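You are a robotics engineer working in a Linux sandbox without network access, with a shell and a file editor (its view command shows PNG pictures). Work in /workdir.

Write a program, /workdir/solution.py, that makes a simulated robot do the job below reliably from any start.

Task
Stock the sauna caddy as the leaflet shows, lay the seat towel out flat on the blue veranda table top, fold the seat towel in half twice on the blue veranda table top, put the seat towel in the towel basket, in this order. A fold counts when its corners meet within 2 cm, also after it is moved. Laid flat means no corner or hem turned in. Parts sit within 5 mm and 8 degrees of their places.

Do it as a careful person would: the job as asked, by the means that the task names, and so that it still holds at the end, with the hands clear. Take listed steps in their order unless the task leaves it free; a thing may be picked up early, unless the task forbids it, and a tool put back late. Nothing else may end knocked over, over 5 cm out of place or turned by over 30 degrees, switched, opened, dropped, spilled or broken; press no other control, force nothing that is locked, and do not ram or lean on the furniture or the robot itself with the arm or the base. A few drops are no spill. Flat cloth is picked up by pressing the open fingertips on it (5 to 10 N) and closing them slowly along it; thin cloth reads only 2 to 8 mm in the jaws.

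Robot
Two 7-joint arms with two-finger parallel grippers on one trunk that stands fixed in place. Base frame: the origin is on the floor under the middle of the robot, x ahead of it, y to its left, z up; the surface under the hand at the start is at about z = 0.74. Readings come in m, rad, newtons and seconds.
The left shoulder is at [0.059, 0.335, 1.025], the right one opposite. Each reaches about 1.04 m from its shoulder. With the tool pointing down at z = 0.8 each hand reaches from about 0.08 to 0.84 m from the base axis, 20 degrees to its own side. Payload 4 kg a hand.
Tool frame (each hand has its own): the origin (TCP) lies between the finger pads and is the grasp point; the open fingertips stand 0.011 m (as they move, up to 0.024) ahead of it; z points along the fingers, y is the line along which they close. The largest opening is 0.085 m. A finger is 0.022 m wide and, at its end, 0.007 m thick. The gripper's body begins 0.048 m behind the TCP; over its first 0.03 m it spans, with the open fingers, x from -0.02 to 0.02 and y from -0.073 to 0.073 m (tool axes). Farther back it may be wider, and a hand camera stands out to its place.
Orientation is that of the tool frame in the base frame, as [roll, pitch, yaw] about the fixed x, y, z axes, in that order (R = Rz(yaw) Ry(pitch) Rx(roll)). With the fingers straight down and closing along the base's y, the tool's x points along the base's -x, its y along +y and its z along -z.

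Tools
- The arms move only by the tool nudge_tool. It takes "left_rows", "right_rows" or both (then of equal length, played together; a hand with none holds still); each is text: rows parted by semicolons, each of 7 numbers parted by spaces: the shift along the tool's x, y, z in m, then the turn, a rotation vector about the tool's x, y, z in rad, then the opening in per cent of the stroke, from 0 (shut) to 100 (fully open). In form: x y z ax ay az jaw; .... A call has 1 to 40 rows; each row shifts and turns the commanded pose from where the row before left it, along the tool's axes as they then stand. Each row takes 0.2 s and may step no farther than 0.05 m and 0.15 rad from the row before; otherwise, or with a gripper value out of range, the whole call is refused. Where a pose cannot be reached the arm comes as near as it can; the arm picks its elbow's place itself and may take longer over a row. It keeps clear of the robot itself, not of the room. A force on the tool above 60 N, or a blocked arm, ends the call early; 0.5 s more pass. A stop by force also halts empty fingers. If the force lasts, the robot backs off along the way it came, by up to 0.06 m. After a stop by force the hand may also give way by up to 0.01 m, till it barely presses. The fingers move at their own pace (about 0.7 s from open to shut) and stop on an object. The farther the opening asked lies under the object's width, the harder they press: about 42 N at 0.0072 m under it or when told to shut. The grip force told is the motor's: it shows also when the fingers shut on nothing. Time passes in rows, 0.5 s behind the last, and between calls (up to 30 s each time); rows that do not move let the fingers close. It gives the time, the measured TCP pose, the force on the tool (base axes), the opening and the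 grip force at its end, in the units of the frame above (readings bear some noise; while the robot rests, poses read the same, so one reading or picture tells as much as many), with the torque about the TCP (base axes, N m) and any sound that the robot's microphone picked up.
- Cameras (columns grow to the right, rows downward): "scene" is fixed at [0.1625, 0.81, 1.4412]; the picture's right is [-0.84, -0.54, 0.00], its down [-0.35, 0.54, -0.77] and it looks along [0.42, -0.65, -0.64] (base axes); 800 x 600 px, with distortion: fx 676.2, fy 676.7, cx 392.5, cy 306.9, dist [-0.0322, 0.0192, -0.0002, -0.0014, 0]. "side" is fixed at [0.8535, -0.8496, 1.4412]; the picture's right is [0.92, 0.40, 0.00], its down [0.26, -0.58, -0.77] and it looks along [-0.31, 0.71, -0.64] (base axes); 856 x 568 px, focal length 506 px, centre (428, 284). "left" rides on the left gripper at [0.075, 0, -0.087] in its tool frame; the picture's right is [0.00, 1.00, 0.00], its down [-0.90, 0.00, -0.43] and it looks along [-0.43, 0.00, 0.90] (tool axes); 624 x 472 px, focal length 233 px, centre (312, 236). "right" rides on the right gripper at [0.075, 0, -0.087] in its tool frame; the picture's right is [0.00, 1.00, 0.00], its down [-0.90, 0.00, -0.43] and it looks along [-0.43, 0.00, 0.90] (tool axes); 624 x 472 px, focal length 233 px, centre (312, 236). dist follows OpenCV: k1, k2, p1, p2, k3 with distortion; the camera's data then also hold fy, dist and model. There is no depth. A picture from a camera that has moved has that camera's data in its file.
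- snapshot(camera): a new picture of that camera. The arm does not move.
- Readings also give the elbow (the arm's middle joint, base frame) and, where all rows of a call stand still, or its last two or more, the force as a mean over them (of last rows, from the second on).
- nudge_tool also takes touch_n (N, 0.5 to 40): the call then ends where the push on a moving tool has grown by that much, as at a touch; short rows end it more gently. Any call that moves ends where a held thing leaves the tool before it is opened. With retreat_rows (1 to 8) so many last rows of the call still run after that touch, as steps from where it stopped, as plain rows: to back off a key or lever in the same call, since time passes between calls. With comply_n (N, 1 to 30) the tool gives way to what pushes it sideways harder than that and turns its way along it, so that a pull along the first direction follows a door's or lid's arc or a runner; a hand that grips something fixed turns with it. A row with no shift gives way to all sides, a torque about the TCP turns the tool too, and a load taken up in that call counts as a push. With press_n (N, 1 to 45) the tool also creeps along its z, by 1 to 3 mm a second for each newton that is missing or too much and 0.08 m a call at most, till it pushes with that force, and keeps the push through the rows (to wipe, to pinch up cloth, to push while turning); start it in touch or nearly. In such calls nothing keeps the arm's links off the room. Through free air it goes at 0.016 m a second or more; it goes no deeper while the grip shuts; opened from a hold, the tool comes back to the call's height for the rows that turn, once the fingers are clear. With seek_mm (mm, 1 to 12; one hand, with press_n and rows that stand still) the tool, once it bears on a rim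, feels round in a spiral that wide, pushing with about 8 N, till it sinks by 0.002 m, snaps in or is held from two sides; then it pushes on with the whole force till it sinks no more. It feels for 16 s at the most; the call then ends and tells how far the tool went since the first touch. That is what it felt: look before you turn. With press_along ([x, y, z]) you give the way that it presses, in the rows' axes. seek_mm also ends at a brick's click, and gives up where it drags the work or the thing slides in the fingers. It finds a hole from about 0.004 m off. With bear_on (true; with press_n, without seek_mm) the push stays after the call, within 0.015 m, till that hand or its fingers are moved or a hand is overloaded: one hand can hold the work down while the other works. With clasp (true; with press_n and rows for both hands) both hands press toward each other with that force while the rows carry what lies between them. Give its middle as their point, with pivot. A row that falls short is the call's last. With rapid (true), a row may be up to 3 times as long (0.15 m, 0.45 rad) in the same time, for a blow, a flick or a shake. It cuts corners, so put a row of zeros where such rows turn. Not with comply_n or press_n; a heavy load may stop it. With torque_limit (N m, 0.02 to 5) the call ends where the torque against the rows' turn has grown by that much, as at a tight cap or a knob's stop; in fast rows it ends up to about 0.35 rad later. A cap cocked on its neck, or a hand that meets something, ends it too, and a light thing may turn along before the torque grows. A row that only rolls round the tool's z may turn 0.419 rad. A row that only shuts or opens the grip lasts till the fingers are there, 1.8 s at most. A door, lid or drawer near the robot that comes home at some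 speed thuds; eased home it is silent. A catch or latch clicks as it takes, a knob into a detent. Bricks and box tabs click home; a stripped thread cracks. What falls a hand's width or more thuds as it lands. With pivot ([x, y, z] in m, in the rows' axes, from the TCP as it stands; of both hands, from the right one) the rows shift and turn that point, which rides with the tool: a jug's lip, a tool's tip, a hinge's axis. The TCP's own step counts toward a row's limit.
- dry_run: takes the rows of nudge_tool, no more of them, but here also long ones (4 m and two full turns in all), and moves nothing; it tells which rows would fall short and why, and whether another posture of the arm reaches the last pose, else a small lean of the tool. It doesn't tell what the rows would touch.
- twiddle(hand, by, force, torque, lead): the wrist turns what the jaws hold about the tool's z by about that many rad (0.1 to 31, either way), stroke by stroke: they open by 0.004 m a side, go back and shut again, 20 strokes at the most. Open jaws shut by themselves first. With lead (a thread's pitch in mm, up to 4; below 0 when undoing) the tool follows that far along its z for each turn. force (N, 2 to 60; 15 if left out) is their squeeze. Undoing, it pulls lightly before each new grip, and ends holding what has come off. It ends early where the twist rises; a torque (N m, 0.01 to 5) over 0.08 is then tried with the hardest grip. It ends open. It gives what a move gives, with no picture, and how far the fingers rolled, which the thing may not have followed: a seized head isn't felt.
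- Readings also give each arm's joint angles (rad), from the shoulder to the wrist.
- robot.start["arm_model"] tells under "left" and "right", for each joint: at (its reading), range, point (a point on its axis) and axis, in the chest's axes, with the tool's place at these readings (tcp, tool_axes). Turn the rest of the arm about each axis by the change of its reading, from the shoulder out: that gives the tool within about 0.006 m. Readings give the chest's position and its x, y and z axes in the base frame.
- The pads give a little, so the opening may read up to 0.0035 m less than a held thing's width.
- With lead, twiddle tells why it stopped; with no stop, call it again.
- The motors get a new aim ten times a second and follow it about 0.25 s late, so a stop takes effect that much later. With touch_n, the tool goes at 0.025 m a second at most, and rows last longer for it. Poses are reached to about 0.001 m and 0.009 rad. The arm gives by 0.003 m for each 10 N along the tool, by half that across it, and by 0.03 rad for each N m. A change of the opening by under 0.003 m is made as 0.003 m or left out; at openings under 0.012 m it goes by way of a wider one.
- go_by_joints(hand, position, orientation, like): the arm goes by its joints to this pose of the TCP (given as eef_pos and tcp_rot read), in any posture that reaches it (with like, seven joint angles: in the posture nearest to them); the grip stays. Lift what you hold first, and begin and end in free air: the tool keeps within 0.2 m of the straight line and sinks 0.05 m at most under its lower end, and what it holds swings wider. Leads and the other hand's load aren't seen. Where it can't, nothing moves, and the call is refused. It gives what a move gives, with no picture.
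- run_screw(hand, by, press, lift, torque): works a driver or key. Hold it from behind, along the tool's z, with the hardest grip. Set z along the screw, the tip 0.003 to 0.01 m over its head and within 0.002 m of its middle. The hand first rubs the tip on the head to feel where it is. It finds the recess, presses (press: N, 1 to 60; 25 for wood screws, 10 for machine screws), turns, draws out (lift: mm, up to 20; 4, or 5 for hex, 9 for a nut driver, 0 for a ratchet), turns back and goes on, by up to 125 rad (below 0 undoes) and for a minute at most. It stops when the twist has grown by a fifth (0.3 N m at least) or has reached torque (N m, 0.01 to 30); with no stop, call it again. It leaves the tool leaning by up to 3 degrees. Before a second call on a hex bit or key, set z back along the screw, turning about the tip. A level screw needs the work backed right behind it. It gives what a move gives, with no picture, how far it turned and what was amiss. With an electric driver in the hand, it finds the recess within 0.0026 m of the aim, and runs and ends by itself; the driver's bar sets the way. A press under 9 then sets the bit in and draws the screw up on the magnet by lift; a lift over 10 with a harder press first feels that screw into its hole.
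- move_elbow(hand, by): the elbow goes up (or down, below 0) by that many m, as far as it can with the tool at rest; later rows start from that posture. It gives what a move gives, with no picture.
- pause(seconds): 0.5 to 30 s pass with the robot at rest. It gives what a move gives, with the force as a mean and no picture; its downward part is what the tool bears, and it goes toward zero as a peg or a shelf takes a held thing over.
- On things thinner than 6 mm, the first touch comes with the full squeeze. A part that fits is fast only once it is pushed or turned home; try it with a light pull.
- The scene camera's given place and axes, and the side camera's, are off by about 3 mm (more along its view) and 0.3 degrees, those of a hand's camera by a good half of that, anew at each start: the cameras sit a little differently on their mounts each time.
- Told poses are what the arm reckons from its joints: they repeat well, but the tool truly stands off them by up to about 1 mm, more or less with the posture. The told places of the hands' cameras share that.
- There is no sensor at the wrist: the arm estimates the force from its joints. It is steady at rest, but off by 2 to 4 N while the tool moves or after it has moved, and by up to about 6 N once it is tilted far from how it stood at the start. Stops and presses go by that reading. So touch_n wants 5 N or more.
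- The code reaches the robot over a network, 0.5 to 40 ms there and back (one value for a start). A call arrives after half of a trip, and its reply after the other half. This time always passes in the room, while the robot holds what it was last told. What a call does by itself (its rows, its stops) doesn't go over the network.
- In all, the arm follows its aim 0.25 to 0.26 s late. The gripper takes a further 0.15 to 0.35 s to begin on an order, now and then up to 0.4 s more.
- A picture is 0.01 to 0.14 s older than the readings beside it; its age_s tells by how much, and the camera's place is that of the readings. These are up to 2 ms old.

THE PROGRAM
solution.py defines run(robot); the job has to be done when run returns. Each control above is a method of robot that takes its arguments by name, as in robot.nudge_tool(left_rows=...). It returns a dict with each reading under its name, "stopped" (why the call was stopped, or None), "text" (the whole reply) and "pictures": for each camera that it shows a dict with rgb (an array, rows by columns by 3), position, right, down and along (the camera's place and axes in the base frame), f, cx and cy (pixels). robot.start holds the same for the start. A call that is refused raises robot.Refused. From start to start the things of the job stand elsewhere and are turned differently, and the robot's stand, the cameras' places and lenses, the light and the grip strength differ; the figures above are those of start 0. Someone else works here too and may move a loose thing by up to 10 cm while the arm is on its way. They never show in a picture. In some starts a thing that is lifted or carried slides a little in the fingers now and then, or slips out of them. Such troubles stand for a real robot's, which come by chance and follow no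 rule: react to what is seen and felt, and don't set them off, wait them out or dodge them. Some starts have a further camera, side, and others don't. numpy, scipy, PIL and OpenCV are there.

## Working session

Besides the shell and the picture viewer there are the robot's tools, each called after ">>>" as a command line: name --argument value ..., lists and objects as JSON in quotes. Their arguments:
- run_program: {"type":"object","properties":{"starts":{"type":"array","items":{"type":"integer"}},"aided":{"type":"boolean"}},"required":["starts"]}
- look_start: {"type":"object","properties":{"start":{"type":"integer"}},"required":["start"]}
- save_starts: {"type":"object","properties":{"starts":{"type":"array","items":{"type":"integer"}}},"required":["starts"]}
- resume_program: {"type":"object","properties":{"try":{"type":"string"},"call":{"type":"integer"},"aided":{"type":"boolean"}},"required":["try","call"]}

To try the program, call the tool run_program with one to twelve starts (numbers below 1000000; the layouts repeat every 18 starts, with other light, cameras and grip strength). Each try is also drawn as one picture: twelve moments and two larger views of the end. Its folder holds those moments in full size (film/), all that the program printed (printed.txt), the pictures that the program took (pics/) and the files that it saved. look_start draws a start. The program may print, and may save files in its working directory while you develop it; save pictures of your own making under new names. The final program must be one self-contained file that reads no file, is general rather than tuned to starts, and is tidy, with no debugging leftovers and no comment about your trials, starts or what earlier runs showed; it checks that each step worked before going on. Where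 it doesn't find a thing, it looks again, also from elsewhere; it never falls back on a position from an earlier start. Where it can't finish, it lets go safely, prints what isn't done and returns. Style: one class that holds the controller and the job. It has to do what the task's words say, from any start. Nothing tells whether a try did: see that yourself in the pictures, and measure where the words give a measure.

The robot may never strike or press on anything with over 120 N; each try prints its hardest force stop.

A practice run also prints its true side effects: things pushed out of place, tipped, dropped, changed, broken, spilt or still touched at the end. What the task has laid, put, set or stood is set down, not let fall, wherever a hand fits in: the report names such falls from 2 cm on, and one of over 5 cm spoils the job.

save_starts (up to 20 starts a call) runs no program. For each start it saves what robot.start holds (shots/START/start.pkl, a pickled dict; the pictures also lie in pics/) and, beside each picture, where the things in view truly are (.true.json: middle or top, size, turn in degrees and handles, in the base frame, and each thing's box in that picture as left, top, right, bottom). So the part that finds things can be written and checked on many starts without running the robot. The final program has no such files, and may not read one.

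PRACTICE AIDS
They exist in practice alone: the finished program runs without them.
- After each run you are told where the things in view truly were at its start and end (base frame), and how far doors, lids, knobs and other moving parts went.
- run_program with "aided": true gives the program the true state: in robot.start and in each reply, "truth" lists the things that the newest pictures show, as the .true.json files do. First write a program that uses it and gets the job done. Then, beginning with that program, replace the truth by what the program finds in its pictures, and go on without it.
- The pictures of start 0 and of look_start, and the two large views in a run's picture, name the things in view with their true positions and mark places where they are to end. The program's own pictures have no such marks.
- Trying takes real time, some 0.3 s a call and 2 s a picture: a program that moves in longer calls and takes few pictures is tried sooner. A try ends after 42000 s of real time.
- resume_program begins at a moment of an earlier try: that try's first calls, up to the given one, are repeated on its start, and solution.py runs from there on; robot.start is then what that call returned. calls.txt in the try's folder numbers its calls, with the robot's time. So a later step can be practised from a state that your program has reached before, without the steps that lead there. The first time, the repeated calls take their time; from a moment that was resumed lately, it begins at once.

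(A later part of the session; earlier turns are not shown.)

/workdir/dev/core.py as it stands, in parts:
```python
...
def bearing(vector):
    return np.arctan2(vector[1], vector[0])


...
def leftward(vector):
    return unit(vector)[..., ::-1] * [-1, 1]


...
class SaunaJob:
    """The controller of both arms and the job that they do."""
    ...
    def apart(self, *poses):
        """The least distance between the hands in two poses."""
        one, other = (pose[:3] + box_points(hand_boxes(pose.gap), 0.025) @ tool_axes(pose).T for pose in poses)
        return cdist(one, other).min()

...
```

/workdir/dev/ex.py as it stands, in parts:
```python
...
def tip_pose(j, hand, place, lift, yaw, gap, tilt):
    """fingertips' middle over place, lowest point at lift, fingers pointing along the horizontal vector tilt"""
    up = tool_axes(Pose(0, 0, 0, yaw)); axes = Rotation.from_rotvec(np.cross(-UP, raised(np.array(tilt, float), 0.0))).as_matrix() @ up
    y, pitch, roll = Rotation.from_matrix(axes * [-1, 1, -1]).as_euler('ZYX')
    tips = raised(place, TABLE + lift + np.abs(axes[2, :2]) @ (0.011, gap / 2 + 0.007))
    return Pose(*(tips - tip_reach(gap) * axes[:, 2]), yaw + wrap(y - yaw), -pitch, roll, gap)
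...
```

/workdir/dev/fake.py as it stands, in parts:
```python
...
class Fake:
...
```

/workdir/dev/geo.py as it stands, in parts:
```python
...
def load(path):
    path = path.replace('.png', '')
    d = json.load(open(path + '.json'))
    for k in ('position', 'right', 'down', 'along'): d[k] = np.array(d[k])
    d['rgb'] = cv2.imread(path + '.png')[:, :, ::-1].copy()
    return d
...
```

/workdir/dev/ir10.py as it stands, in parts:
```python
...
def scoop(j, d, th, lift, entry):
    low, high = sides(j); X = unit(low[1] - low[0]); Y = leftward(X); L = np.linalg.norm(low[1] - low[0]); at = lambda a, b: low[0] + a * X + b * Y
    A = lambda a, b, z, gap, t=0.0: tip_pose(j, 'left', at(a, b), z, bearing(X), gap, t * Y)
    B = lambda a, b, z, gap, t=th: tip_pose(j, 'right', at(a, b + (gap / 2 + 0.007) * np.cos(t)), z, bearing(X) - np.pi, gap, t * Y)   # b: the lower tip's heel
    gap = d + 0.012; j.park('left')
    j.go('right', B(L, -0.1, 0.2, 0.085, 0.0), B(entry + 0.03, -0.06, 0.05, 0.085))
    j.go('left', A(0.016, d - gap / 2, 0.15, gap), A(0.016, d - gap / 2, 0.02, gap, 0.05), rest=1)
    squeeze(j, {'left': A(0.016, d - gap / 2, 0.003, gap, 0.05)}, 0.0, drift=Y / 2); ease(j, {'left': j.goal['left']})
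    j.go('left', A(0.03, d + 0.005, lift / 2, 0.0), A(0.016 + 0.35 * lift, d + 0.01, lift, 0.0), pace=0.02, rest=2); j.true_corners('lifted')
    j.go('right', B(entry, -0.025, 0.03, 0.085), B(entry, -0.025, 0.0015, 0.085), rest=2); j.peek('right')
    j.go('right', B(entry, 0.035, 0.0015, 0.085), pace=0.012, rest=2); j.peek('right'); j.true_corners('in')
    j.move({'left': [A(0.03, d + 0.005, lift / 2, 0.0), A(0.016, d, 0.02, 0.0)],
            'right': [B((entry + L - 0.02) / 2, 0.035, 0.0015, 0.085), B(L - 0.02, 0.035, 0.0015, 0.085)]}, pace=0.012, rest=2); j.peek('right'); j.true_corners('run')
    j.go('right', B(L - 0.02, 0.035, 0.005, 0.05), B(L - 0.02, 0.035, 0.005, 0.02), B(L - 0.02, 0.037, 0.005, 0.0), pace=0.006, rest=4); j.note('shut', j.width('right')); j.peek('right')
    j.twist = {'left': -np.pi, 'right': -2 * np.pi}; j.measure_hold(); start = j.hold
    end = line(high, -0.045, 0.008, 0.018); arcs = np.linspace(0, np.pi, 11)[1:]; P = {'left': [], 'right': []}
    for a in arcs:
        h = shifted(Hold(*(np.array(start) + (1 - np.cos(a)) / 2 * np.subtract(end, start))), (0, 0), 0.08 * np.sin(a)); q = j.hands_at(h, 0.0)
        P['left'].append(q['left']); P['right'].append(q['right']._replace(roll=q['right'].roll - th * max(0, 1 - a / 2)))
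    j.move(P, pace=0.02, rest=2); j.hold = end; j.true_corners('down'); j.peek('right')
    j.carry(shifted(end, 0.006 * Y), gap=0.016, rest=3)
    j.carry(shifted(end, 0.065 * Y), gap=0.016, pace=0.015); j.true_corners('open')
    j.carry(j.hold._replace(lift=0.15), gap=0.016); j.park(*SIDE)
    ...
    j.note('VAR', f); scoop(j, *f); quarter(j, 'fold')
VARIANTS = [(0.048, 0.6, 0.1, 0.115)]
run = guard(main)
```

```bash
cd /workdir; sed -n 895,1320p dev/core.py
```

```text
        if self.holds(part):
            self.go("left", self.goal["left"]._replace(z=lifted.z), lifted, grip._replace(z=grip.z + 0.02))
            self.go("left", grip._replace(z=grip.z - 0.004), touch_n=6)
        self.let_go(part)
        return False

    def stock_caddy(self):
        """Put the parts in their holes in the leaflet's order, looking anew after each setback."""
        for turn in range(10):
            if self.take_stock(turn):
                for part in PARTS[len(self.stocked):]:
                    if part not in self.loose or not self.stock(part):
                        self.note("SETBACK", part.name)
                        break
                    del self.loose[part]
                    self.stocked.append(part)
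                else:
                    return True
        return False

    # ---- seeing the towel ----

    def room(self, points):
        """How far table points lie from the front edge, the basket, the caddy and the leaflet."""
        def from_box(frame, size):
            return np.linalg.norm(np.maximum(np.abs(within(frame, points)) - np.array(size[:2]) / 2, 0), axis=-1)

        stand = np.r_[placed(self.leaflet, (0.2, 0.0)), self.leaflet[2]]
        return np.stack([points[..., 0] - self.front, from_box(self.basket, BASKET), from_box(self.caddy, CADDY_SIZE),
                         from_box(stand, (0.4, LEAFLET[1]))], -1)

    def look_down(self, hand, place, z):
        """A picture of the table round a place."""
        yaw = SIDE[hand] * max(0.0, SIDE[hand] * bearing(place - SHOULDER[hand][:2]) + 0.25)
        self.go(hand, self.leaning(hand, place, z - TABLE, yaw, STROKE), rest=2)
        return self.look(hand)

    def find_site(self):
        """Find the basket and the table's edge, and choose where the towel is to lie. Returns whether that worked."""
        for turn in range(4):
            shift = 0.05 * min(turn, 1) * heading(2.4 * turn)
            views = [self.look_down("right", shift + place, 1.12) for place in ((0.36, -0.2), (0.55, -0.3))]
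            front, (basket, contrast) = table_front(views[0]), find_basket(views)
            self.note("front", front, "basket", basket, round(contrast, 2))
            if front is not None and contrast > 0.4:
                self.front, self.basket = front, basket
                sites = plane_grid((0.35, -0.25), (0.65, 0.25), 0.005).reshape(-1, 2)
                spare = self.room(sites[:, None] + spaced(SQUARE * TOWEL[::-1], 0.02)).min(1) - (0.055, 0.08, 0.09, 0.06)
                crowding = np.sum(np.minimum(spare, 0) ** 2, axis=1) + 0.02 * np.sum((sites - (0.48, 0.0)) ** 2, axis=1)
                self.site = sites[np.argmin(crowding)]
                self.note("site", self.site, spare[np.argmin(crowding)])
                self.park("right")
                return True
        return False

    def map_towel(self, view):
        grid = plane_grid((self.front, self.basket[1] - 0.1), (self.front + TABLE_DEPTH - 0.05, self.caddy[1] + 0.1), CELL)
        return map_cloth(view, grid, np.all(self.room(grid) > (0.005, 0.008, 0.008, 0.008), axis=-1))

    def see_towel(self, place, z=1.13):
        """Look at the towel, from higher up or farther aside until all of it shows."""
        cloth = None
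        for turn in range(4):
            cloth = self.map_towel(self.look_down("left", place + (0.01, 0.0), min(z + 0.04 * turn, 1.2)))
            if cloth is None:
                place = self.site + 0.12 * heading(2.4 * turn)
            elif cloth.cut:
                place = (cloth.outline.min(0) + cloth.outline.max(0)) / 2
            else:
                break
        return cloth

    # ---- handling the towel ----

    def leaning(self, hand, place, lift, yaw, gap):
        """The most upright reachable pose with the fingertips over a place; near the table, both equally high."""
        azimuth = bearing(np.subtract(place, SHOULDER[hand][:2]))
        yaw = azimuth + SIDE[hand] * np.clip(SIDE[hand] * (yaw - azimuth), 0.13, 5.4)
        away = heading(azimuth - yaw)
        ways = [unit(away * (1, 0)), away] if lift < 0.03 else [away]
        for way, lean in ((way, lean) for way in ways for lean in np.arange(0, 0.6 if way[1] == 0 else 1.2, 0.02)):
            ahead, aside = np.sin(lean) * way
            pose = Pose(0, 0, 0, yaw, np.arctan2(ahead, np.cos(lean)), np.arcsin(aside), gap)
            axes = tool_axes(pose)
            tips = raised(place, TABLE + lift + np.abs(axes[2, :2]) @ (0.011, gap / 2 + 0.005))
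            pose = Pose(*(tips - tip_reach(gap) * axes[:, 2]), *pose[3:])
            if self.spare_reach(hand, pose) > 0.012:
                break
        return pose

    def nearest_yaw(self, hand, place, way):
        """The yaw nearest to the hand's own in which its fingers close along a way."""
        yaws = [self.wrist_yaw(hand, place, bearing(way) + turn) for turn in (np.pi / 2, -np.pi / 2)]
        return sorted(yaws, key=lambda choice: abs(choice[0] - self.goal[hand].yaw) + 10 * (choice[1] < 0))[0][0]

    def fits(self, hand, pose):
        """Whether a hand reaches a pose and has room there."""
        posts = self.obstacles(None)
        posts = posts[np.linalg.norm(posts[:, :2] - pose[:2], axis=1) < 0.2]
        return self.spare_reach(hand, pose) > 0.01 and self.clearance(pose, box_points(hand_boxes(pose.gap), 0.02), posts) > 0.004

    def apart(self, *poses):
        """The least distance between the hands in two poses."""
        one, other = (pose[:3] + box_points(hand_boxes(pose.gap), 0.025) @ tool_axes(pose).T for pose in poses)
        return cdist(one, other).min()

    def park(self, *hands):
        """Take empty hands up and out of the way."""
        paths = {}
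        for hand in hands:
            now = self.goal[hand]
            paths[hand] = [now if now.z > 0.88 else self.leaning(hand, now[:2], 0.13, now.yaw, now.gap),
                           self.park_pose(hand)._replace(gap=STROKE)]
        if not self.move(paths):
            for hand in hands:
                self.home(hand)

    def hands_at(self, hold, gap):
        return {hand: self.leaning(hand, hold[:2] + SIDE[hand] * hold.span / 2 * heading(hold.angle), hold.lift,
                                   hold.angle + self.twist[hand], gap) for hand in SIDE}

    def carry(self, *holds, gap=0.0, pace=0.04, **options):
        """Lead both hands together through some holds. Returns whether they arrived."""
        steps = []
        for hold in holds:
            change = np.subtract(hold, self.hold)
            count = int(np.ceil(max((np.linalg.norm(change[:3]) + abs(change[4]) / 2) / pace, abs(change[3]) / 0.1, 1)))
            steps += [self.hands_at(Hold(*(self.hold + change * (k + 1) / count)), gap) for k in range(count)]
            self.hold = hold
        return self.move({hand: [step[hand] for step in steps] for hand in SIDE}, **options)

    def measure_hold(self):
        """Take the hold from where the shut fingertips are."""
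        self.hold = hold_between(*(place + tip_reach(0) * axes[:, 2] - TABLE * UP for place, axes in map(self.tool, SIDE)))

    def grips(self, *hands):
        return all(self.goal[hand].gap == 0 and self.width(hand) > 0.0007 for hand in hands)

    def pinch(self, poses, press=True):
        """Close the fingertips slowly along the cloth and ease it off the table. Returns whether all hands have cloth."""
        closing = {}
        for hand, pose in poses.items():
            if press:
                self.go(hand, pose._replace(z=pose.z - 0.006), touch_n=6)
                self.note("touch", hand, np.round(pose, 3), round(self.tool(hand)[0][2] - pose.z, 4))
            level = self.tool(hand)[0][2] - 0.0035 if press else pose.z
            gaps = np.linspace(pose.gap, 0.0, 8)
            sag = np.abs(tool_axes(pose)[2, 1:]) @ [gaps / 2, [tip_reach(gap) for gap in gaps]]
            levels = level + 0.8 * np.r_[0, sag[:-1] - sag[0]]
            closing[hand] = [pose._replace(x=pose.x + 0.001 * (k % 2), z=z, gap=gap) for k, (z, gap) in enumerate(zip(levels, gaps))]
        self.move(closing, rest=3)
        self.note("shut", [(self.width(hand), self.state[hand + "_ft_force"]) for hand in poses])
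        self.move({hand: [path[-1]._replace(z=path[-1].z + rise) for rise in np.geomspace(0.0015, 0.02, 9)]
                   for hand, path in closing.items()}, rest=1)
        self.note("eased", [self.width(hand) for hand in poses])
        self.peek(*poses)
        return self.grips(*poses)

    def drop(self, *hands):
        """Open the fingers where they are and leave."""
        self.move({hand: [self.goal[hand]._replace(z=self.goal[hand].z + 0.001, gap=0.03)] for hand in hands}, rest=3)
        self.park(*hands)

    def pinch_tip(self, hand, tip, inward):
        """Pinch the cloth just inside a tip of its outline, and deeper in if that fails."""
        for depth in (0.02, 0.035, 0.06):
            place = tip + depth * inward
            pose = self.leaning(hand, place, 0.0, self.nearest_yaw(hand, place, inward), 0.04)
            if self.fits(hand, pose) and pose.x > self.front + 0.015 and self.apart(pose, self.goal[OTHER[hand]]) > 0.03:
                above = self.leaning(hand, place, 0.14, pose.yaw, pose.gap)
                if self.go(hand, above, pose._replace(z=pose.z + 0.04)) and self.pinch({hand: pose}):
                    return True
                self.set_gap(hand, 0.04, rest=2)
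                self.go(hand, above)
        return False

    def choose_twist(self, holds, gap):
        """Turn each hand's camera inward or outward, so that both have room in some holds. Returns whether they do."""
        options = {hand: [] for hand in SIDE}
        for halves in range(-1, 4):
            self.twist = {hand: SIDE[hand] * np.pi * halves for hand in SIDE}
            for hand in SIDE:
                poses = [self.hands_at(hold, gap)[hand] for hold in holds]
                strain = max(abs(pose.yaw - hold.angle - self.twist[hand]) for pose, hold in zip(poses, holds))
                if strain < 0.5 and all(self.fits(hand, pose) for pose in poses):
                    options[hand].append((self.twist[hand], 0.05 * strain + 0.0005 * halves, poses))
        best = -np.inf
        for (left, left_cost, left_poses), (right, right_cost, right_poses) in product(*options.values()):
            apart = min(0.05, *map(self.apart, left_poses, right_poses))
            if apart > 0.02 and apart - left_cost - right_cost > best:
                best, self.twist = apart - left_cost - right_cost, {"left": left, "right": right}
        return best > -np.inf

    def plan_lay(self, grip, gap, end, way, length):
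        """The holds that lift cloth till a length hangs free and draw it down along a way to an end; None without room."""
        high = Hold(*(end[:2] - (length + 0.025) * way), end.lift + length + 0.045, end.angle, grip.span)
        holds = [grip, Hold(*(2 * np.array(grip[:2]) + high[:2]) / 3, high.lift, grip.angle, grip.span), high,
                 high._replace(lift=end.lift + length + 0.014), shifted(end, -0.02 * way, 0.018), end, shifted(end, 0.018 * way)]
        if grip.x - grip.span / 2 * abs(np.cos(grip.angle)) > self.front + 0.012 and self.choose_twist(holds, gap):
            return holds
        self.note("no room", np.round(grip, 3), np.round(end, 3))
        return None

    def pinch_pair(self, hold, gap):
        """Pinch the cloth at both places of a hold, closing across the line between them. Returns whether that worked."""
        poses = self.hands_at(hold, gap)
        self.park(*SIDE)
        self.hold = Hold(0.45, 0.0, 0.25, np.pi / 2, 0.5)
        ready = self.move({hand: [pose] for hand, pose in self.hands_at(self.hold, gap).items()})
        ready = ready and self.carry(hold._replace(lift=0.14), gap=gap)
        ready = ready and self.move({hand: [pose._replace(z=pose.z + 0.02)] for hand, pose in poses.items()}, rest=1)
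        self.hold = hold._replace(lift=hold.lift + 0.02)
        if ready and (hold.lift == 0 or self.move({hand: [pose] for hand, pose in poses.items()})):
            return self.pinch(poses, press=hold.lift == 0)
        return False

    def lay(self, holds, gap, least=0.0):
        """Carry out a planned lay, if the jaws catch cloth of some least thickness. Returns whether all went well."""
        if not (self.pinch_pair(holds[0], gap) and all(self.width(hand) > least for hand in SIDE)):
            self.drop(*SIDE)
            return False
        hung = self.carry(self.hold._replace(lift=0.05), *holds[1:3], rest=5) and self.grips(*SIDE)
        self.note("hung", hung, [self.width(hand) for hand in SIDE])
        self.scene()
        if not (hung and self.carry(*holds[3:-1], pace=0.025)):
            self.abandon()
            return False
        self.release(holds[-1])
        return True

    def release(self, hold):
        """Open the fingers on the way to a hold, and leave."""
        self.peek(*SIDE)
        self.carry(hold, gap=0.036, rest=3)
        self.carry(hold._replace(lift=0.15), gap=0.036)
        self.park(*SIDE)

    def abandon(self):
        """Set down in the clear whatever the hands still hold."""
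        holding = [hand for hand in SIDE if self.grips(hand)]
        if holding and all(self.goal[hand].gap == 0 for hand in SIDE):
            self.measure_hold()
            aside = sum(SIDE[hand] for hand in holding) * self.hold.span / 2
            self.carry(self.hold._replace(lift=max(self.hold.lift, 0.25)),
                       Hold(self.site[0], self.site[1] - aside / 2, 0.4, np.pi / 2, self.hold.span))
        if len(holding) == 2:
            self.carry(Hold(self.site[0] + 0.08, self.site[1], 0.02, np.pi / 2, min(self.hold.span, 0.3)))
        elif holding:
            hand = holding[0]
            self.park(OTHER[hand])
            self.go(hand, *(self.leaning(hand, self.site + (ahead, SIDE[hand] * aside), lift, 0.0, 0.0)
                            for ahead, aside, lift in ((0.0, -0.05, 0.4), (0.05, 0.12, 0.02))))
        self.drop(*SIDE)

    def draw_out(self, hand):
        """Hang the towel from one hand, draw it along the table, and pinch its tail with the other hand."""
        way = np.array([0.0, SIDE[hand]])
        here, line = np.array(self.goal[hand][:2]), self.site + (0.02, 0.0)
        self.go(OTHER[hand], self.park_pose(OTHER[hand])._replace(y=line[1] - 0.45 * SIDE[hand], yaw=-0.6 * SIDE[hand]))
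        self.go(hand, self.leaning(hand, (2 * here + line) / 3, 0.2, self.goal[hand].yaw, 0.0),
                self.leaning(hand, line - 0.18 * way, 0.55, 0.0, 0.0), rest=4)
        if not self.grips(hand):
            return False
        self.go(hand, *(self.leaning(hand, line + along * way, lift, 0.0, 0.0) for along, lift in ((0.0, 0.4), (0.19, 0.19), (0.23, 0.16))),
                pace=0.035)
        cloth = self.map_towel(self.look_down(OTHER[hand], line - 0.16 * way + (0.03, 0.0), 1.02)) if self.grips(hand) else None
        self.tell("kite")
        if cloth is None:
            return False
        tail = find_tip(cloth, -way)
        corners = [corner for corner in find_corners(cloth) if (corner[0] - tail[0]) @ way < 0.05]
        self.note("corners", np.round(corners, 3).tolist())
        return self.pinch_tip(OTHER[hand], *min(corners or [tail], key=lambda corner: corner[0] @ way))

    def stretch(self):
        """Lift the towel by both hands and part them until it is taut. Returns whether both still have it."""
        self.measure_hold()
        self.twist = {hand: np.pi * np.round(self.goal[hand].yaw / np.pi) - np.pi / 2 for hand in SIDE}
        place = np.array(self.goal["left"][:2]), np.array(self.goal["right"][:2])
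        self.move({hand: [self.leaning(hand, at, 0.17, self.twist[hand] + self.hold.angle, 0.0)] for hand, at in zip(SIDE, place)})
        self.hold = self.hold._replace(lift=0.17)
        if self.grips(*SIDE) and self.carry(Hold(*self.site, 0.3, np.pi / 2, min(self.hold.span, 0.3))):
            self.carry(self.hold._replace(span=0.51), touch_n=5)
            self.measure_hold()
            self.note("span", self.hold.span)
            self.carry(self.hold._replace(span=self.hold.span - 0.012))
        return self.grips(*SIDE)

    def open_heap(self, cloth, turn):
        """Take the towel by a tip and by the corner that then hangs lowest, and lay it down stretched between them."""
        middle = cloth.outline.mean(0)
        tips = sorted((find_tip(cloth, heading(angle)) for angle in np.arange(0, 2 * np.pi, np.pi / 8)),
                      key=lambda found: -np.linalg.norm(found[0] - middle))
        corners = sorted(find_corners(cloth), key=lambda found: bluntness(cloth, found[0], (0.018, 0.035, 0.05)))
        tips = [(tip, inward) for tip, inward in corners[turn % 3 // 2:] + tips[2 * (turn % 4):]
                if np.all(self.room(tip + 0.02 * inward) > (0.02, 0.06, 0.07, 0.05))]
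        tip, inward = tips[0] if tips else (middle, unit(self.site - middle))
        hand = "left" if tip[1] > middle[1] else "right"
        self.park(*SIDE)
        if not self.pinch_tip(hand, tip, inward):
            return self.park(hand)
        for passes in range(3):
            if not (self.draw_out(hand) and self.stretch()):
                return self.abandon()
            if self.hold.span > 0.36 or passes == 2:
                break
            self.carry(self.hold._replace(lift=0.06, span=min(self.hold.span, 0.28)))
            self.drop(hand)
            hand = OTHER[hand]
        line = self.site + (0.11, 0.0) + np.arange(-0.3, 0.3, 0.005)[:, None] * (0, 1)
        free = line[np.all(self.room(line) > (0.0, 0.075, 0.085, 0.045), axis=1) | (np.abs(line - self.site)[:, 1] < 0.15)]
        end = Hold(*free.mean(0), 0.008, np.pi / 2, min(self.hold.span, np.ptp(free[:, 1])))
        if not self.carry(shifted(end, (-0.3, 0.0), 0.31)._replace(span=self.hold.span), shifted(end, (-0.12, 0.0), 0.12), end, pace=0.03):
            return self.abandon()
        self.release(end)

    def lay_by_hem(self, hem):
        """Take a hem by its ends and lay the towel out behind it. Returns whether there was room to try."""
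        line = hem.line
        inward = leftward(line[-1] - line[0])
        ends = [end + 0.014 * unit(inner - end) + 0.012 * inward for end, inner in (line[:2], line[:-3:-1])]
        right, left = sorted(ends, key=lambda end: end[1] + 0.4 * end[0] * (line[0, 1] + line[-1, 1]) / 2)
        grip = hold_between(*raised([left, right], 0.0))
        if hem.drop == TOWEL[1]:
            angle, way = np.pi / 2, heading(np.pi if inward[0] < 0 and hem.merit > 0.8 else 0.0)
        else:
            angle = 0.0 if left[0] > right[0] else np.pi
            way = heading(angle + np.pi / 2)
        for short in (0.02, 0.04, 0.06):
            end = self.site + (hem.drop / 2 - short) * way
            holds = self.plan_lay(grip, 0.04, Hold(*end, 0.004, angle, grip.span), way, hem.drop - 0.02)
            if holds is not None:
                self.last_held = end
                self.lay(holds, 0.04)
                return True
        return False

    def smooth(self, corners):
        """Skim outward over each pair of opposite corners, just clear of the flat cloth."""
        outward = unit(unit(corners - np.roll(corners, 1, 0)) + unit(corners - np.roll(corners, -1, 0)))
        self.park(*SIDE)
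        for pair in ((0, 2), (1, 3)):
            paths = {}
            for hand, k in zip(SIDE, sorted(pair, key=lambda k: -corners[k, 1])):
                yaw = self.nearest_yaw(hand, corners[k], outward[k])
                for beyond, turn in product((0.02, 0.005, -0.01), (0.0, SIDE[hand] * np.pi, -SIDE[hand] * np.pi)):
                    path = [self.leaning(hand, corners[k] + along * outward[k], lift, yaw + turn, 0.0)
                            for along, lift in ((-0.07, 0.13), (-0.07, 0.025), (-0.07, 0.004), (beyond, 0.004), (beyond, 0.13))]
                    if abs(path[3].yaw - yaw - turn) < 0.5 and self.fits(hand, path[3]):
                        paths[hand] = path
                        break
            self.note("skim", {hand: np.round(path[3][:4], 2) for hand, path in paths.items()})
            if paths and self.move({hand: path[:2] for hand, path in paths.items()}):
                self.move({hand: path[2:4] for hand, path in paths.items()}, pace=0.02)
                self.move({hand: path[4:] for hand, path in paths.items()})
        self.park(*SIDE)

    def lies_as(self, cloth, size, stray, misfit):
        """The corners, long side first, if the cloth lies as a rectangle of a size within some limits; otherwise None."""
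        if cloth is None or cloth.cut:
            return None
        corners, strayed = fit_sheet(cloth)
        sides = np.linalg.norm(np.roll(corners, -1, 0) - corners, axis=1)
        first = int(sides[0] + sides[2] < sides[1] + sides[3])
        errors = np.roll(sides, -first) - np.tile(size, 2)
        self.note("sheet", np.round(errors * 1000), "stray", round(strayed * 1000, 1), "area", round(cloth.area / np.prod(size), 3))
        return np.roll(corners, -first, 0) if strayed < stray and np.abs(errors).max() < misfit else None

    def spread_towel(self):
        """Work the towel until it lies flat. Returns its corners, or None."""
        smoothed = False
        for turn in range(self.ROUNDS):
            cloth = self.see_towel(self.site)
            self.tell("round")
            corners = self.lies_as(cloth, TOWEL, *((0.009, 0.012) if smoothed else (0.035, 0.025)))
            if corners is not None and smoothed:
                return corners
            smoothed = corners is not None
            if smoothed:
                self.smooth(corners)
            elif cloth is not None:
                hems = find_hems(cloth)
                hems.sort(key=lambda hem: 0.15 * (np.linalg.norm(hem.line[[0, -1]].mean(0) - self.last_held) < 0.09) - hem.merit)
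                self.note("hems", [(np.round(hem.line[[0, -1]], 3).tolist(), round(hem.merit, 2)) for hem in hems[:3]])
                if not any(self.lay_by_hem(hem) for hem in hems[:8]):
                    self.open_heap(cloth, turn)
        return None

    def fold(self, corners, layers):
        """Fold a sheet in half across its long side: lift it by the line of the crease and draw it down again."""
        near, far = sorted(((corners[0] + corners[1]) / 2, (corners[2] + corners[3]) / 2), key=lambda end: end[0])
        inset = 0.014 * unit(far - near)
        grip = hold_between(*raised([near + inset, far - inset], 0.0))
        gap, angle, way = (0.054, np.pi / 2, heading(np.pi)) if layers == 1 else (self.FOLD_GAP, np.pi, heading(-np.pi / 2))
        length = TOWEL[layers - 1] / 2 - gap / 2 + 0.008
        holds = self.plan_lay(grip, gap, Hold(*(self.site + length / 2 * way), 0.004 * layers, angle, grip.span), way, length)
        if holds is not None and layers == 2:
            holds[-1] = self.crease = holds[-2]  # the last crease is left standing, to be taken again
        return holds is not None and self.lay(holds, gap, least=0.004 * (layers - 1))

    def stow(self):
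        """Take the folded towel again by its standing crease, and lay it in the basket."""
        way = heading(self.basket[2] - np.pi / 2)
        end = Hold(*(self.basket[:2] + 0.055 * way), 0.013, np.pi + self.basket[2], self.crease.span)
        high = shifted(end, -0.145 * way, 0.21)
        holds = [self.crease, shifted(self.crease, (0.0, 0.05), high.lift), high, shifted(high, (0, 0), -0.06),
                 shifted(end, -0.02 * way, 0.018), end, shifted(end, 0.012 * way)]
        return self.choose_twist(holds, 0.03) and self.lay(holds, 0.04, least=0.004)


def run(robot):
    pass
```

```bash
cd /workdir; cat dev/t17.py; cat dev/ir6.py; cat dev/zoom.py; python - <<'E'
import pickle
v=pickle.load(open('/workdir/runs/025_start11/views.pkl','rb'))
for t in v[-1]['truth']:
    if 'towel' in t['name']: print(t)
E
```

```text
from rd import *
import re
from fake import Fake
SaunaJob.note=lambda s,*a:None
f = lambda t: np.array(t.split(), float)
for d in sorted(glob.glob('/workdir/runs/012*')):
    log=open(d+'/log.txt').read(); j=SaunaJob(Fake())
    j.caddy=f(re.findall(r'calibrated \[(.*?)\]', log)[-1]); j.leaflet = f(re.findall(r'leaflet \[(.*?)\]', log)[-1]); j.basket = f(re.findall(r'basket \[(.*?)\]', log)[-1])
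    j.front = float(re.findall(r'front ([\d.]+)', log)[-1]); j.site = f(re.findall(r'site \[(.*?)\]', log)[-1]); j.stocked=list(PARTS)
    print(d[-11:],'front %.3f'%j.front,'site',j.site,'leaf',j.leaflet,re.findall(r'site \[.*?\] (.*)', log)[-1])
    for h in re.findall(r'no room \[(.*?)\]',log):
        hold=Hold(*f(h)); print('   hold',np.round(hold,2))
        for hand in SIDE:
            out=[]
            for k in range(-1,3):
                j.twist={x:SIDE[x]*np.pi*k for x in SIDE}; p=j.hands_at(hold,0.04,True)[hand]
                if abs(p.yaw-hold.angle-j.twist[hand])<0.5:
                    out.append('k%d reach %.3f clr %.3f p%.2f r%.2f room %s'%(k,j.spare_reach(hand,p),j.clearance(p,box_points(hand_boxes(0.04),0.02),j.obstacles(None)),p.pitch,p.roll,np.round(j.room(np.array(p[:2])),2)))
            print('      ',hand,' | '.join(out))
from ex import *
def middle(j, extra, gap):
    corners = j.lies_as(j.see_towel(j.site, 1.05), (TOWEL[1], TOWEL[0] / 2), 0.03, 0.04)
    near, far = sorted(((corners[0] + corners[1]) / 2, (corners[2] + corners[3]) / 2), key=lambda end: end[0]); way = heading(-np.pi / 2)
    inset = 0.014 * unit(far - near); grip = hold_between(*raised([near + inset, far - inset], 0.0))
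    length = TOWEL[1] / 2 - 0.4 * (gap + extra); lean = 0.0
    end = Hold(*(j.site + length / 2 * way), 0.006, np.pi, grip.span); j.choose_twist([grip, end], 0.085)
    def pinch(poses, press=True):
        last = pressed(j, poses, 0.085 - extra)
        small = j.hands_at(grip, gap)
        j.move({h: [p._replace(z=p.z + 0.02), p._replace(z=p.z + 0.02, gap=gap)] for h, p in last.items()}, rest=3)
        last = pressed(j, small, 0.0); ease(j, last)
        return True
    j.pinch = pinch
    j.pinch_pair(grip, 0.085)
    high = shifted(end, -(length + 0.06) * way, length + 0.03)
    j.carry(j.hold._replace(lift=0.05), j.hold._replace(lift=high.lift), high, rest=5); j.true_corners('hung')
    j.carry(high._replace(lift=length + 0.01), shifted(end, -length * way, length - 0.025), pace=0.02)
    along(j, [(shifted(end, -0.07 * way, 0.06), 0.0, lean), (shifted(end, -0.02 * way, 0.015), 0.0, lean), (end, 0.0, lean)], pace=0.025)
    along(j, [(shifted(end, 0.025 * way), 0.02, lean)], rest=3)
    along(j, [(shifted(end, 0.04 * way, 0.03), 0.02, lean), (shifted(end, 0.04 * way, 0.15), 0.02, 0.0)]); j.park(*SIDE)
def rehang(j, corners, d, tilt):
    a, b = sorted(sorted(corners, key=lambda c: c[0])[:2], key=lambda c: c[1]); inward = -leftward(b - a)
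    edge_pinch(j, a, b, inward, d, tilt)
    start = j.hold; X = np.array([1.0, 0.0])
    j.carry(shifted(start, 0.03 * X, 0.06), shifted(start, 0.15 * X, 0.2), shifted(start, 0.17 * X, 0.24), rest=5); j.true_corners('hung'); j.peek('right'); j.note([j.width(h) for h in SIDE])
    j.carry(j.hold._replace(lift=0.17), shifted(start, -0.01 * X)._replace(lift=0.03), shifted(start, -0.06 * X)._replace(lift=0.01), pace=0.025); j.true_corners('down')
    j.carry(shifted(j.hold, -0.025 * X), gap=0.03, rest=3); j.peek('right')
    j.carry(shifted(j.hold, -0.01 * X, 0.03), j.hold._replace(lift=0.15), gap=0.03); j.park(*SIDE)
def main(j):
    j.restore('012_start11'); k = counter(); f, g = VARIANTS[k % len(VARIANTS)]
    j.note('VAR', f, g); middle(j, *f)
    rehang(j, quarter(j, 'fold'), *g); quarter(j, 'again')
VARIANTS = [((0.022, 0.028), (0.045, 0.07))]
run = guard(main)
"""zoom.py cols width run[:i,j] ... : close-ups between the fingertips (all peeks by default)"""
from rd import *
ims=[]
for a in sys.argv[3:]:
    d,_,idx=a.partition(':'); r=Run(d)
    for i in [int(i) for i in idx.split(',')] if idx else [i for i,m in enumerate(r.meta) if m['by']=='peek']:
        im=cv2.imread(r.files[i])[195:365,202:422]; im=cv2.resize(im,None,fx=2,fy=2,interpolation=cv2.INTER_CUBIC); im=np.clip(255*(im/255)**0.7,0,255).astype(np.uint8)
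        cv2.putText(im,'%s v%d %s %.1f'%(os.path.basename(r.d).replace('start','s'),i,r.meta[i]['hand'][0],1000*r.meta[i]['gap']),(2,18),0,0.65,(0,255,255),2); ims.append(im)
w=int(sys.argv[2]); mont(ims,'/workdir/v/a.png',int(sys.argv[1]),w,int(w*170/220))Traceback (most recent call last):
  File "<stdin>", line 2, in <module>
ModuleNotFoundError: No module named 'core'
```

```bash
cd /workdir/dev; python - <<'E'
import pickle
v=pickle.load(open('/workdir/runs/025_start11/views.pkl','rb'))
for t in v[-1]['truth']:
    if 'towel' in t['name']: print(t)
from ex import *
from fake import Fake
j=SaunaJob(Fake())
low0=np.array([0.368,-0.14]); X=np.array([1.,0]); Y=leftward(X); at=lambda a,b: low0+a*X+b*Y
d=0.048
for th in (0.5,0.6):
  A = lambda a, b, z, gap, t=0.0,u=0.0: tip_pose(j, 'left', at(a, b), z, bearing(X), gap, t * Y+u*X)
  B = lambda a, b, z, gap, t=th: tip_pose(j, 'right', at(a, b + (gap / 2 + 0.007) * np.cos(t)), z, bearing(X) - np.pi, gap, t * Y)
  for entry in (0.115,0.125,0.135):
    for sh in (0.0,0.015,0.035):
      for gap in (0.085,0.06):
        print(th,entry,sh,gap,[round(j.apart(A(0.016+sh,d+0.01,0.1,0.0,0,u),B(entry,b,0.0015,gap)),3) for b in (-0.025,0.035) for u in (0,0.2)])
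E
```

```text
{'name': 'seat towel', 'centre': [0.417, -0.006, 0.745], 'corners': [[0.305, -0.08, 0.752], [0.513, -0.099, 0.742], [0.526, 0.074, 0.743], [0.318, 0.081, 0.769]], 'top_z': 0.769, 'own_corners': [[0.527, 0.069, 0.748], [0.526, 0.074, 0.743], [0.523, 0.074, 0.741], [0.516, 0.052, 0.741]], 'lies_open': 0.26}
{'name': 'towel basket', 'top': [0.538, -0.43, 0.745], 'size': [0.215, 0.265], 'yaw': -114.0}
{'name': 'towel basket', 'centre': [0.538, -0.43, 0.76], 'size': [0.225, 0.275, 0.04], 'yaw': -114.0, 'tilt': 0, 'foot_top_z': [0.74, 0.78]}
0.5 0.115 0.0 0.085 [np.float64(0.037), np.float64(0.048), np.float64(0.01), np.float64(0.025)]
0.5 0.115 0.0 0.06 [np.float64(0.047), np.float64(0.057), np.float64(0.018), np.float64(0.03)]
0.5 0.115 0.015 0.085 [np.float64(0.029), np.float64(0.04), np.float64(0.007), np.float64(0.014)]
0.5 0.115 0.015 0.06 [np.float64(0.036), np.float64(0.049), np.float64(0.01), np.float64(0.016)]
0.5 0.115 0.035 0.085 [np.float64(0.017), np.float64(0.026), np.float64(0.004), np.float64(0.006)]
0.5 0.115 0.035 0.06 [np.float64(0.025), np.float64(0.033), np.float64(0.006), np.float64(0.008)]
0.5 0.125 0.0 0.085 [np.float64(0.043), np.float64(0.055), np.float64(0.015), np.float64(0.035)]
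0.5 0.125 0.0 0.06 [np.float64(0.052), np.float64(0.064), np.float64(0.021), np.float64(0.04)]
0.5 0.125 0.015 0.085 [np.float64(0.034), np.float64(0.045), np.float64(0.011), np.float64(0.021)]
0.5 0.125 0.015 0.06 [np.float64(0.043), np.float64(0.054), np.float64(0.018), np.float64(0.026)]
0.5 0.125 0.035 0.085 [np.float64(0.022), np.float64(0.032), np.float64(0.005), np.float64(0.005)]
0.5 0.125 0.035 0.06 [np.float64(0.03), np.float64(0.041), np.float64(0.006), np.float64(0.009)]
0.5 0.135 0.0 0.085 [np.float64(0.051), np.float64(0.062), np.float64(0.023), np.float64(0.044)]
0.5 0.135 0.0 0.06 [np.float64(0.059), np.float64(0.07), np.float64(0.028), np.float64(0.05)]
0.5 0.135 0.015 0.085 [np.float64(0.04), np.float64(0.051), np.float64(0.012), np.float64(0.03)]
0.5 0.135 0.015 0.06 [np.float64(0.049), np.float64(0.06), np.float64(0.019), np.float64(0.035)]
0.5 0.135 0.035 0.085 [np.float64(0.029), np.float64(0.04), np.float64(0.007), np.float64(0.014)]
0.5 0.135 0.035 0.06 [np.float64(0.036), np.float64(0.049), np.float64(0.01), np.float64(0.016)]
0.6 0.115 0.0 0.085 [np.float64(0.048), np.float64(0.056), np.float64(0.022), np.float64(0.03)]
0.6 0.115 0.0 0.06 [np.float64(0.057), np.float64(0.067), np.float64(0.022), np.float64(0.032)]
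0.6 0.115 0.015 0.085 [np.float64(0.037), np.float64(0.049), np.float64(0.009), np.float64(0.016)]
0.6 0.115 0.015 0.06 [np.float64(0.046), np.float64(0.055), np.float64(0.01), np.float64(0.019)]
0.6 0.115 0.035 0.085 [np.float64(0.025), np.float64(0.032), np.float64(0.005), np.float64(0.008)]
0.6 0.115 0.035 0.06 [np.float64(0.028), np.float64(0.036), np.float64(0.005), np.float64(0.013)]
0.6 0.125 0.0 0.085 [np.float64(0.053), np.float64(0.061), np.float64(0.025), np.float64(0.04)]
0.6 0.125 0.0 0.06 [np.float64(0.064), np.float64(0.072), np.float64(0.032), np.float64(0.041)]
0.6 0.125 0.015 0.085 [np.float64(0.044), np.float64(0.053), np.float64(0.018), np.float64(0.025)]
0.6 0.125 0.015 0.06 [np.float64(0.054), np.float64(0.065), np.float64(0.018), np.float64(0.027)]
0.6 0.125 0.035 0.085 [np.float64(0.031), np.float64(0.042), np.float64(0.007), np.float64(0.007)]
0.6 0.125 0.035 0.06 [np.float64(0.037), np.float64(0.046), np.float64(0.008), np.float64(0.013)]
0.6 0.135 0.0 0.085 [np.float64(0.059), np.float64(0.068), np.float64(0.031), np.float64(0.05)]
0.6 0.135 0.0 0.06 [np.float64(0.069), np.float64(0.078), np.float64(0.042), np.float64(0.051)]
0.6 0.135 0.015 0.085 [np.float64(0.05), np.float64(0.058), np.float64(0.024), np.float64(0.035)]
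0.6 0.135 0.015 0.06 [np.float64(0.06), np.float64(0.069), np.float64(0.027), np.float64(0.036)]
0.6 0.135 0.035 0.085 [np.float64(0.037), np.float64(0.049), np.float64(0.009), np.float64(0.016)]
0.6 0.135 0.035 0.06 [np.float64(0.046), np.float64(0.055), np.float64(0.01), np.float64(0.019)]
```

```bash
cd /workdir/dev; python - <<'E'
s=open('ir10.py').read()
s=s.replace("A = lambda a, b, z, gap, t=0.0: tip_pose(j, 'left', at(a, b), z, bearing(X), gap, t * Y)","A = lambda a, b, z, gap, t=0.0, u=0.0: tip_pose(j, 'left', at(a, b), z, bearing(X), gap, t * Y + u * X)")
s=s.replace("A(0.016 + 0.35 * lift, d + 0.01, lift, 0.0), pace","A(0.035, d + 0.01, lift, 0.0, 0.0, 0.2), pace")
s=s.replace("VARIANTS = [(0.048, 0.6, 0.1, 0.115)]","VARIANTS = [(0.048, 0.6, 0.1, 0.13)]")
open('ir10.py','w').write(s)
E
echo -n 0 > count.txt
```

```text
(no output)
```

>>> resume_program --try "015_start11" --call 245 --aided true

```text
start 11: the program ran to its end; ended at 481 s after 32 calls; force stops 0; side effects: none; picture: runs/030_start11/film.png
truly, at the start (base frame, m): sauna caddy middle [0.518, 0.431, 0.751], turned -89.0 degrees; brown scent bottle middle [0.473, 0.252, 0.785], turned -10.0 degrees; green scent bottle middle [0.456, 0.054, 0.785], turned 76.0 degrees; grey scent bottle middle [0.583, 0.138, 0.785], turned 20.0 degrees; foot balm pot middle [0.299, 0.191, 0.766], turned 135.0 degrees; round yellow soap middle [0.364, 0.019, 0.758], turned -65.0 degrees; round bath brush middle [0.482, 0.181, 0.773], turned -59.0 degrees; berry cordial can middle [0.591, 0.212, 0.786], turned 46.0 degrees; berry cordial can middle [0.641, -0.006, 0.786], turned 26.0 degrees; seat towel middle [0.446, -0.115, 0.759], its own corners [[0.456, -0.01,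 0.741], [0.511, -0.158, 0.741], [0.392, -0.23, 0.742], [0.347, -0.063, 0.756]], 27% lying open; blue veranda table top top [0.62, -0.05, 0.74], turned -90.0 degrees; towel basket top [0.538, -0.43, 0.745], turned -114.0 degrees; towel basket middle [0.538, -0.43, 0.76], turned -114.0 degrees; sauna caddy leaflet middle [0.83, 0.223, 0.873], turned -95.0 degrees
truly, at the end (base frame, m): sauna caddy middle [0.518, 0.431, 0.751], turned -89.0 degrees; brown scent bottle middle [0.561, 0.468, 0.793], turned -92.0 degrees; green scent bottle middle [0.563, 0.397, 0.793], turned 136.0 degrees; grey scent bottle middle [0.483, 0.466, 0.793], turned 19.0 degrees; foot balm pot middle [0.484, 0.395, 0.774], turned 135.0 degrees; round yellow soap middle [0.405, 0.463, 0.766], turned -65.0 degrees; round bath brush middle [0.407, 0.393, 0.781], turned -59.0 degrees; berry cordial can middle [0.639, 0.399, 0.794], turned 39.0 degrees; berry cordial can middle [0.637, 0.47, 0.794], turned 25.0 degrees; seat towel middle [0.448, 0.126, 0.748], its own corners [[0.574, 0.181, 0.747], [0.57, 0.184, 0.744], [0.417, 0.049, 0.746], [0.437, 0.043, 0.758]], 24% lying open; blue veranda table top top [0.62, -0.05, 0.74], turned -90.0 degrees; towel basket top [0.538, -0.43, 0.745], turned -114.0 degrees; towel basket middle [0.538, -0.43, 0.76], turned -114.0 degrees; sauna caddy leaflet middle [0.83, 0.223, 0.873], turned -95.0 degrees
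```

```bash
cd /workdir; tail -n +6 runs/030_start11/log.txt | cut -c1-220; python dev/zoom.py 3 440 030_start11; ls runs/030_start11 runs/030_start11/pics
```

```text
[0 v-1 t429 r0] VAR (0.048, 0.6, 0.1, 0.13)
[2 v0 t430 r1] sheet [ 9. -0.  5.  3.] stray 5.0 area 1.036
[3 v0 t430 r2] C half [[581, 190, 6], [575, 190, 0], [576, -139, 0], [577, -144, 2]] 0.755
[8 v0 t449 r33] squeeze 0.0 [(0.0079, 6.2)]
[9 v0 t452 r50] eased [0.004]
[11 v0 t454 r61] C lifted [[573, 168, 7], [567, 168, 0], [501, -142, 0], [503, -148, 0]] 0.866
[16 v2 t458 r78] C in [[572, 167, 7], [566, 167, 0], [495, -97, 0], [502, -96, 2]] 0.867
[19 v3 t460 r91] C run [[573, 168, 7], [566, 167, 0], [536, -119, 0], [555, -104, 1]] 0.784
[20 v3 t464 r104] shut 0.0
[23 v4 t469 r128] C down [[572, 170, 4], [567, 171, 3], [448, 3, 5], [470, 0, 17]] 0.773
[27 v5 t472 r142] C open [[574, 181, 6], [570, 184, 3], [417, 47, 5], [438, 41, 17]] 0.774
[31 v6 t481 r152] sheet [  9. -14.   0. -14.] stray 14.6 area 0.968
[32 v6 t481 r153] C fold [[574, 181, 6], [570, 184, 3], [417, 49, 5], [437, 43, 17]] 0.773
[32 v6 t481 r153] == fold 205
runs/030_start11:
calls.txt
film
film.png
log.txt
pics
printed.txt
solution.py
views.pkl

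runs/030_start11/pics:
289_scene.json
289_scene.png
291_left.json
291_left.png
292_scene.json
292_scene.png
301_scene.json
301_scene.png
303_right.json
303_right.png
305_right.json
305_right.png
306_scene.json
306_scene.png
308_right.json
308_right.png
309_scene.json
309_scene.png
311_right.json
311_right.png
313_scene.json
313_scene.png
314_right.json
314_right.png
317_scene.json
317_scene.png
321_left.json
321_left.png
322_scene.json
322_scene.png
```

View /workdir/v/a.png

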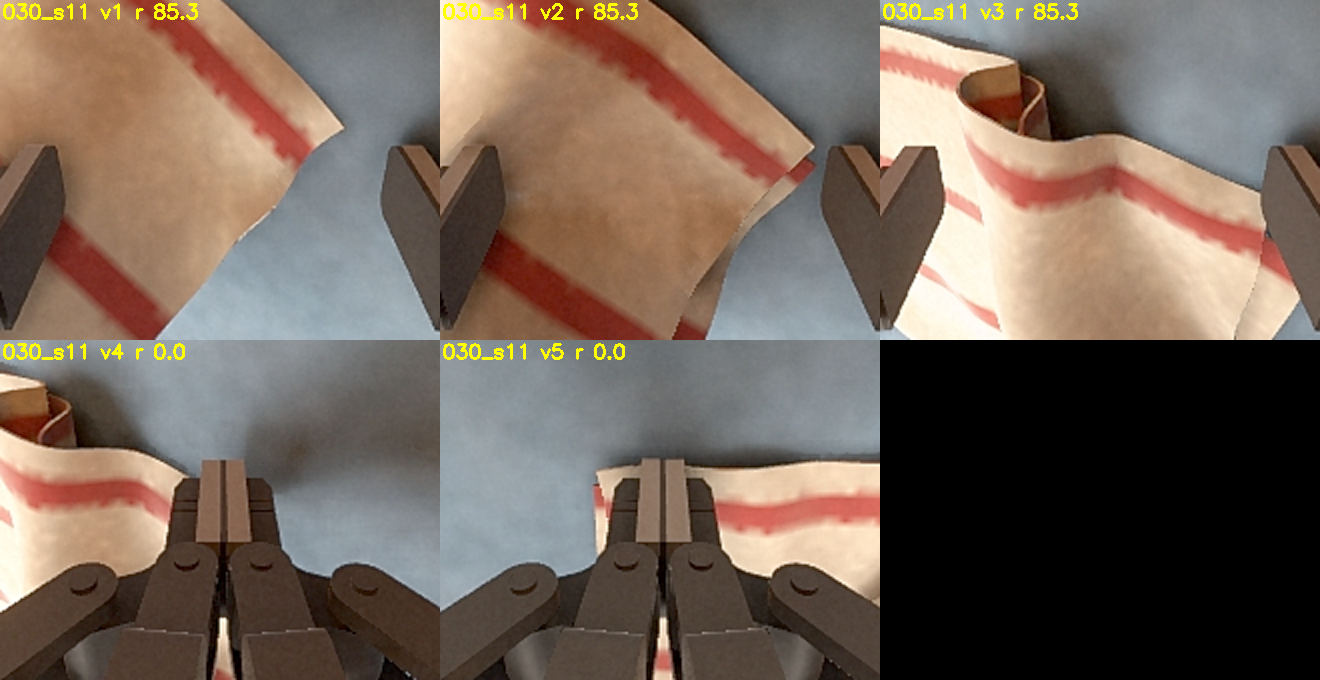

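```bash
cd /workdir; python - <<'E'
import cv2,numpy as np
ims=[cv2.imread(f'runs/030_start11/pics/{n}_scene.png')[170:400,260:560] for n in (292,301,306,309,313,322)]
ims=[cv2.resize(i,None,fx=1.5,fy=1.5,interpolation=cv2.INTER_CUBIC) for i in ims]
cv2.imwrite('v/a.png',np.vstack([np.hstack(ims[:3]),np.hstack(ims[3:])]))
E
```

```text
(no output)
```

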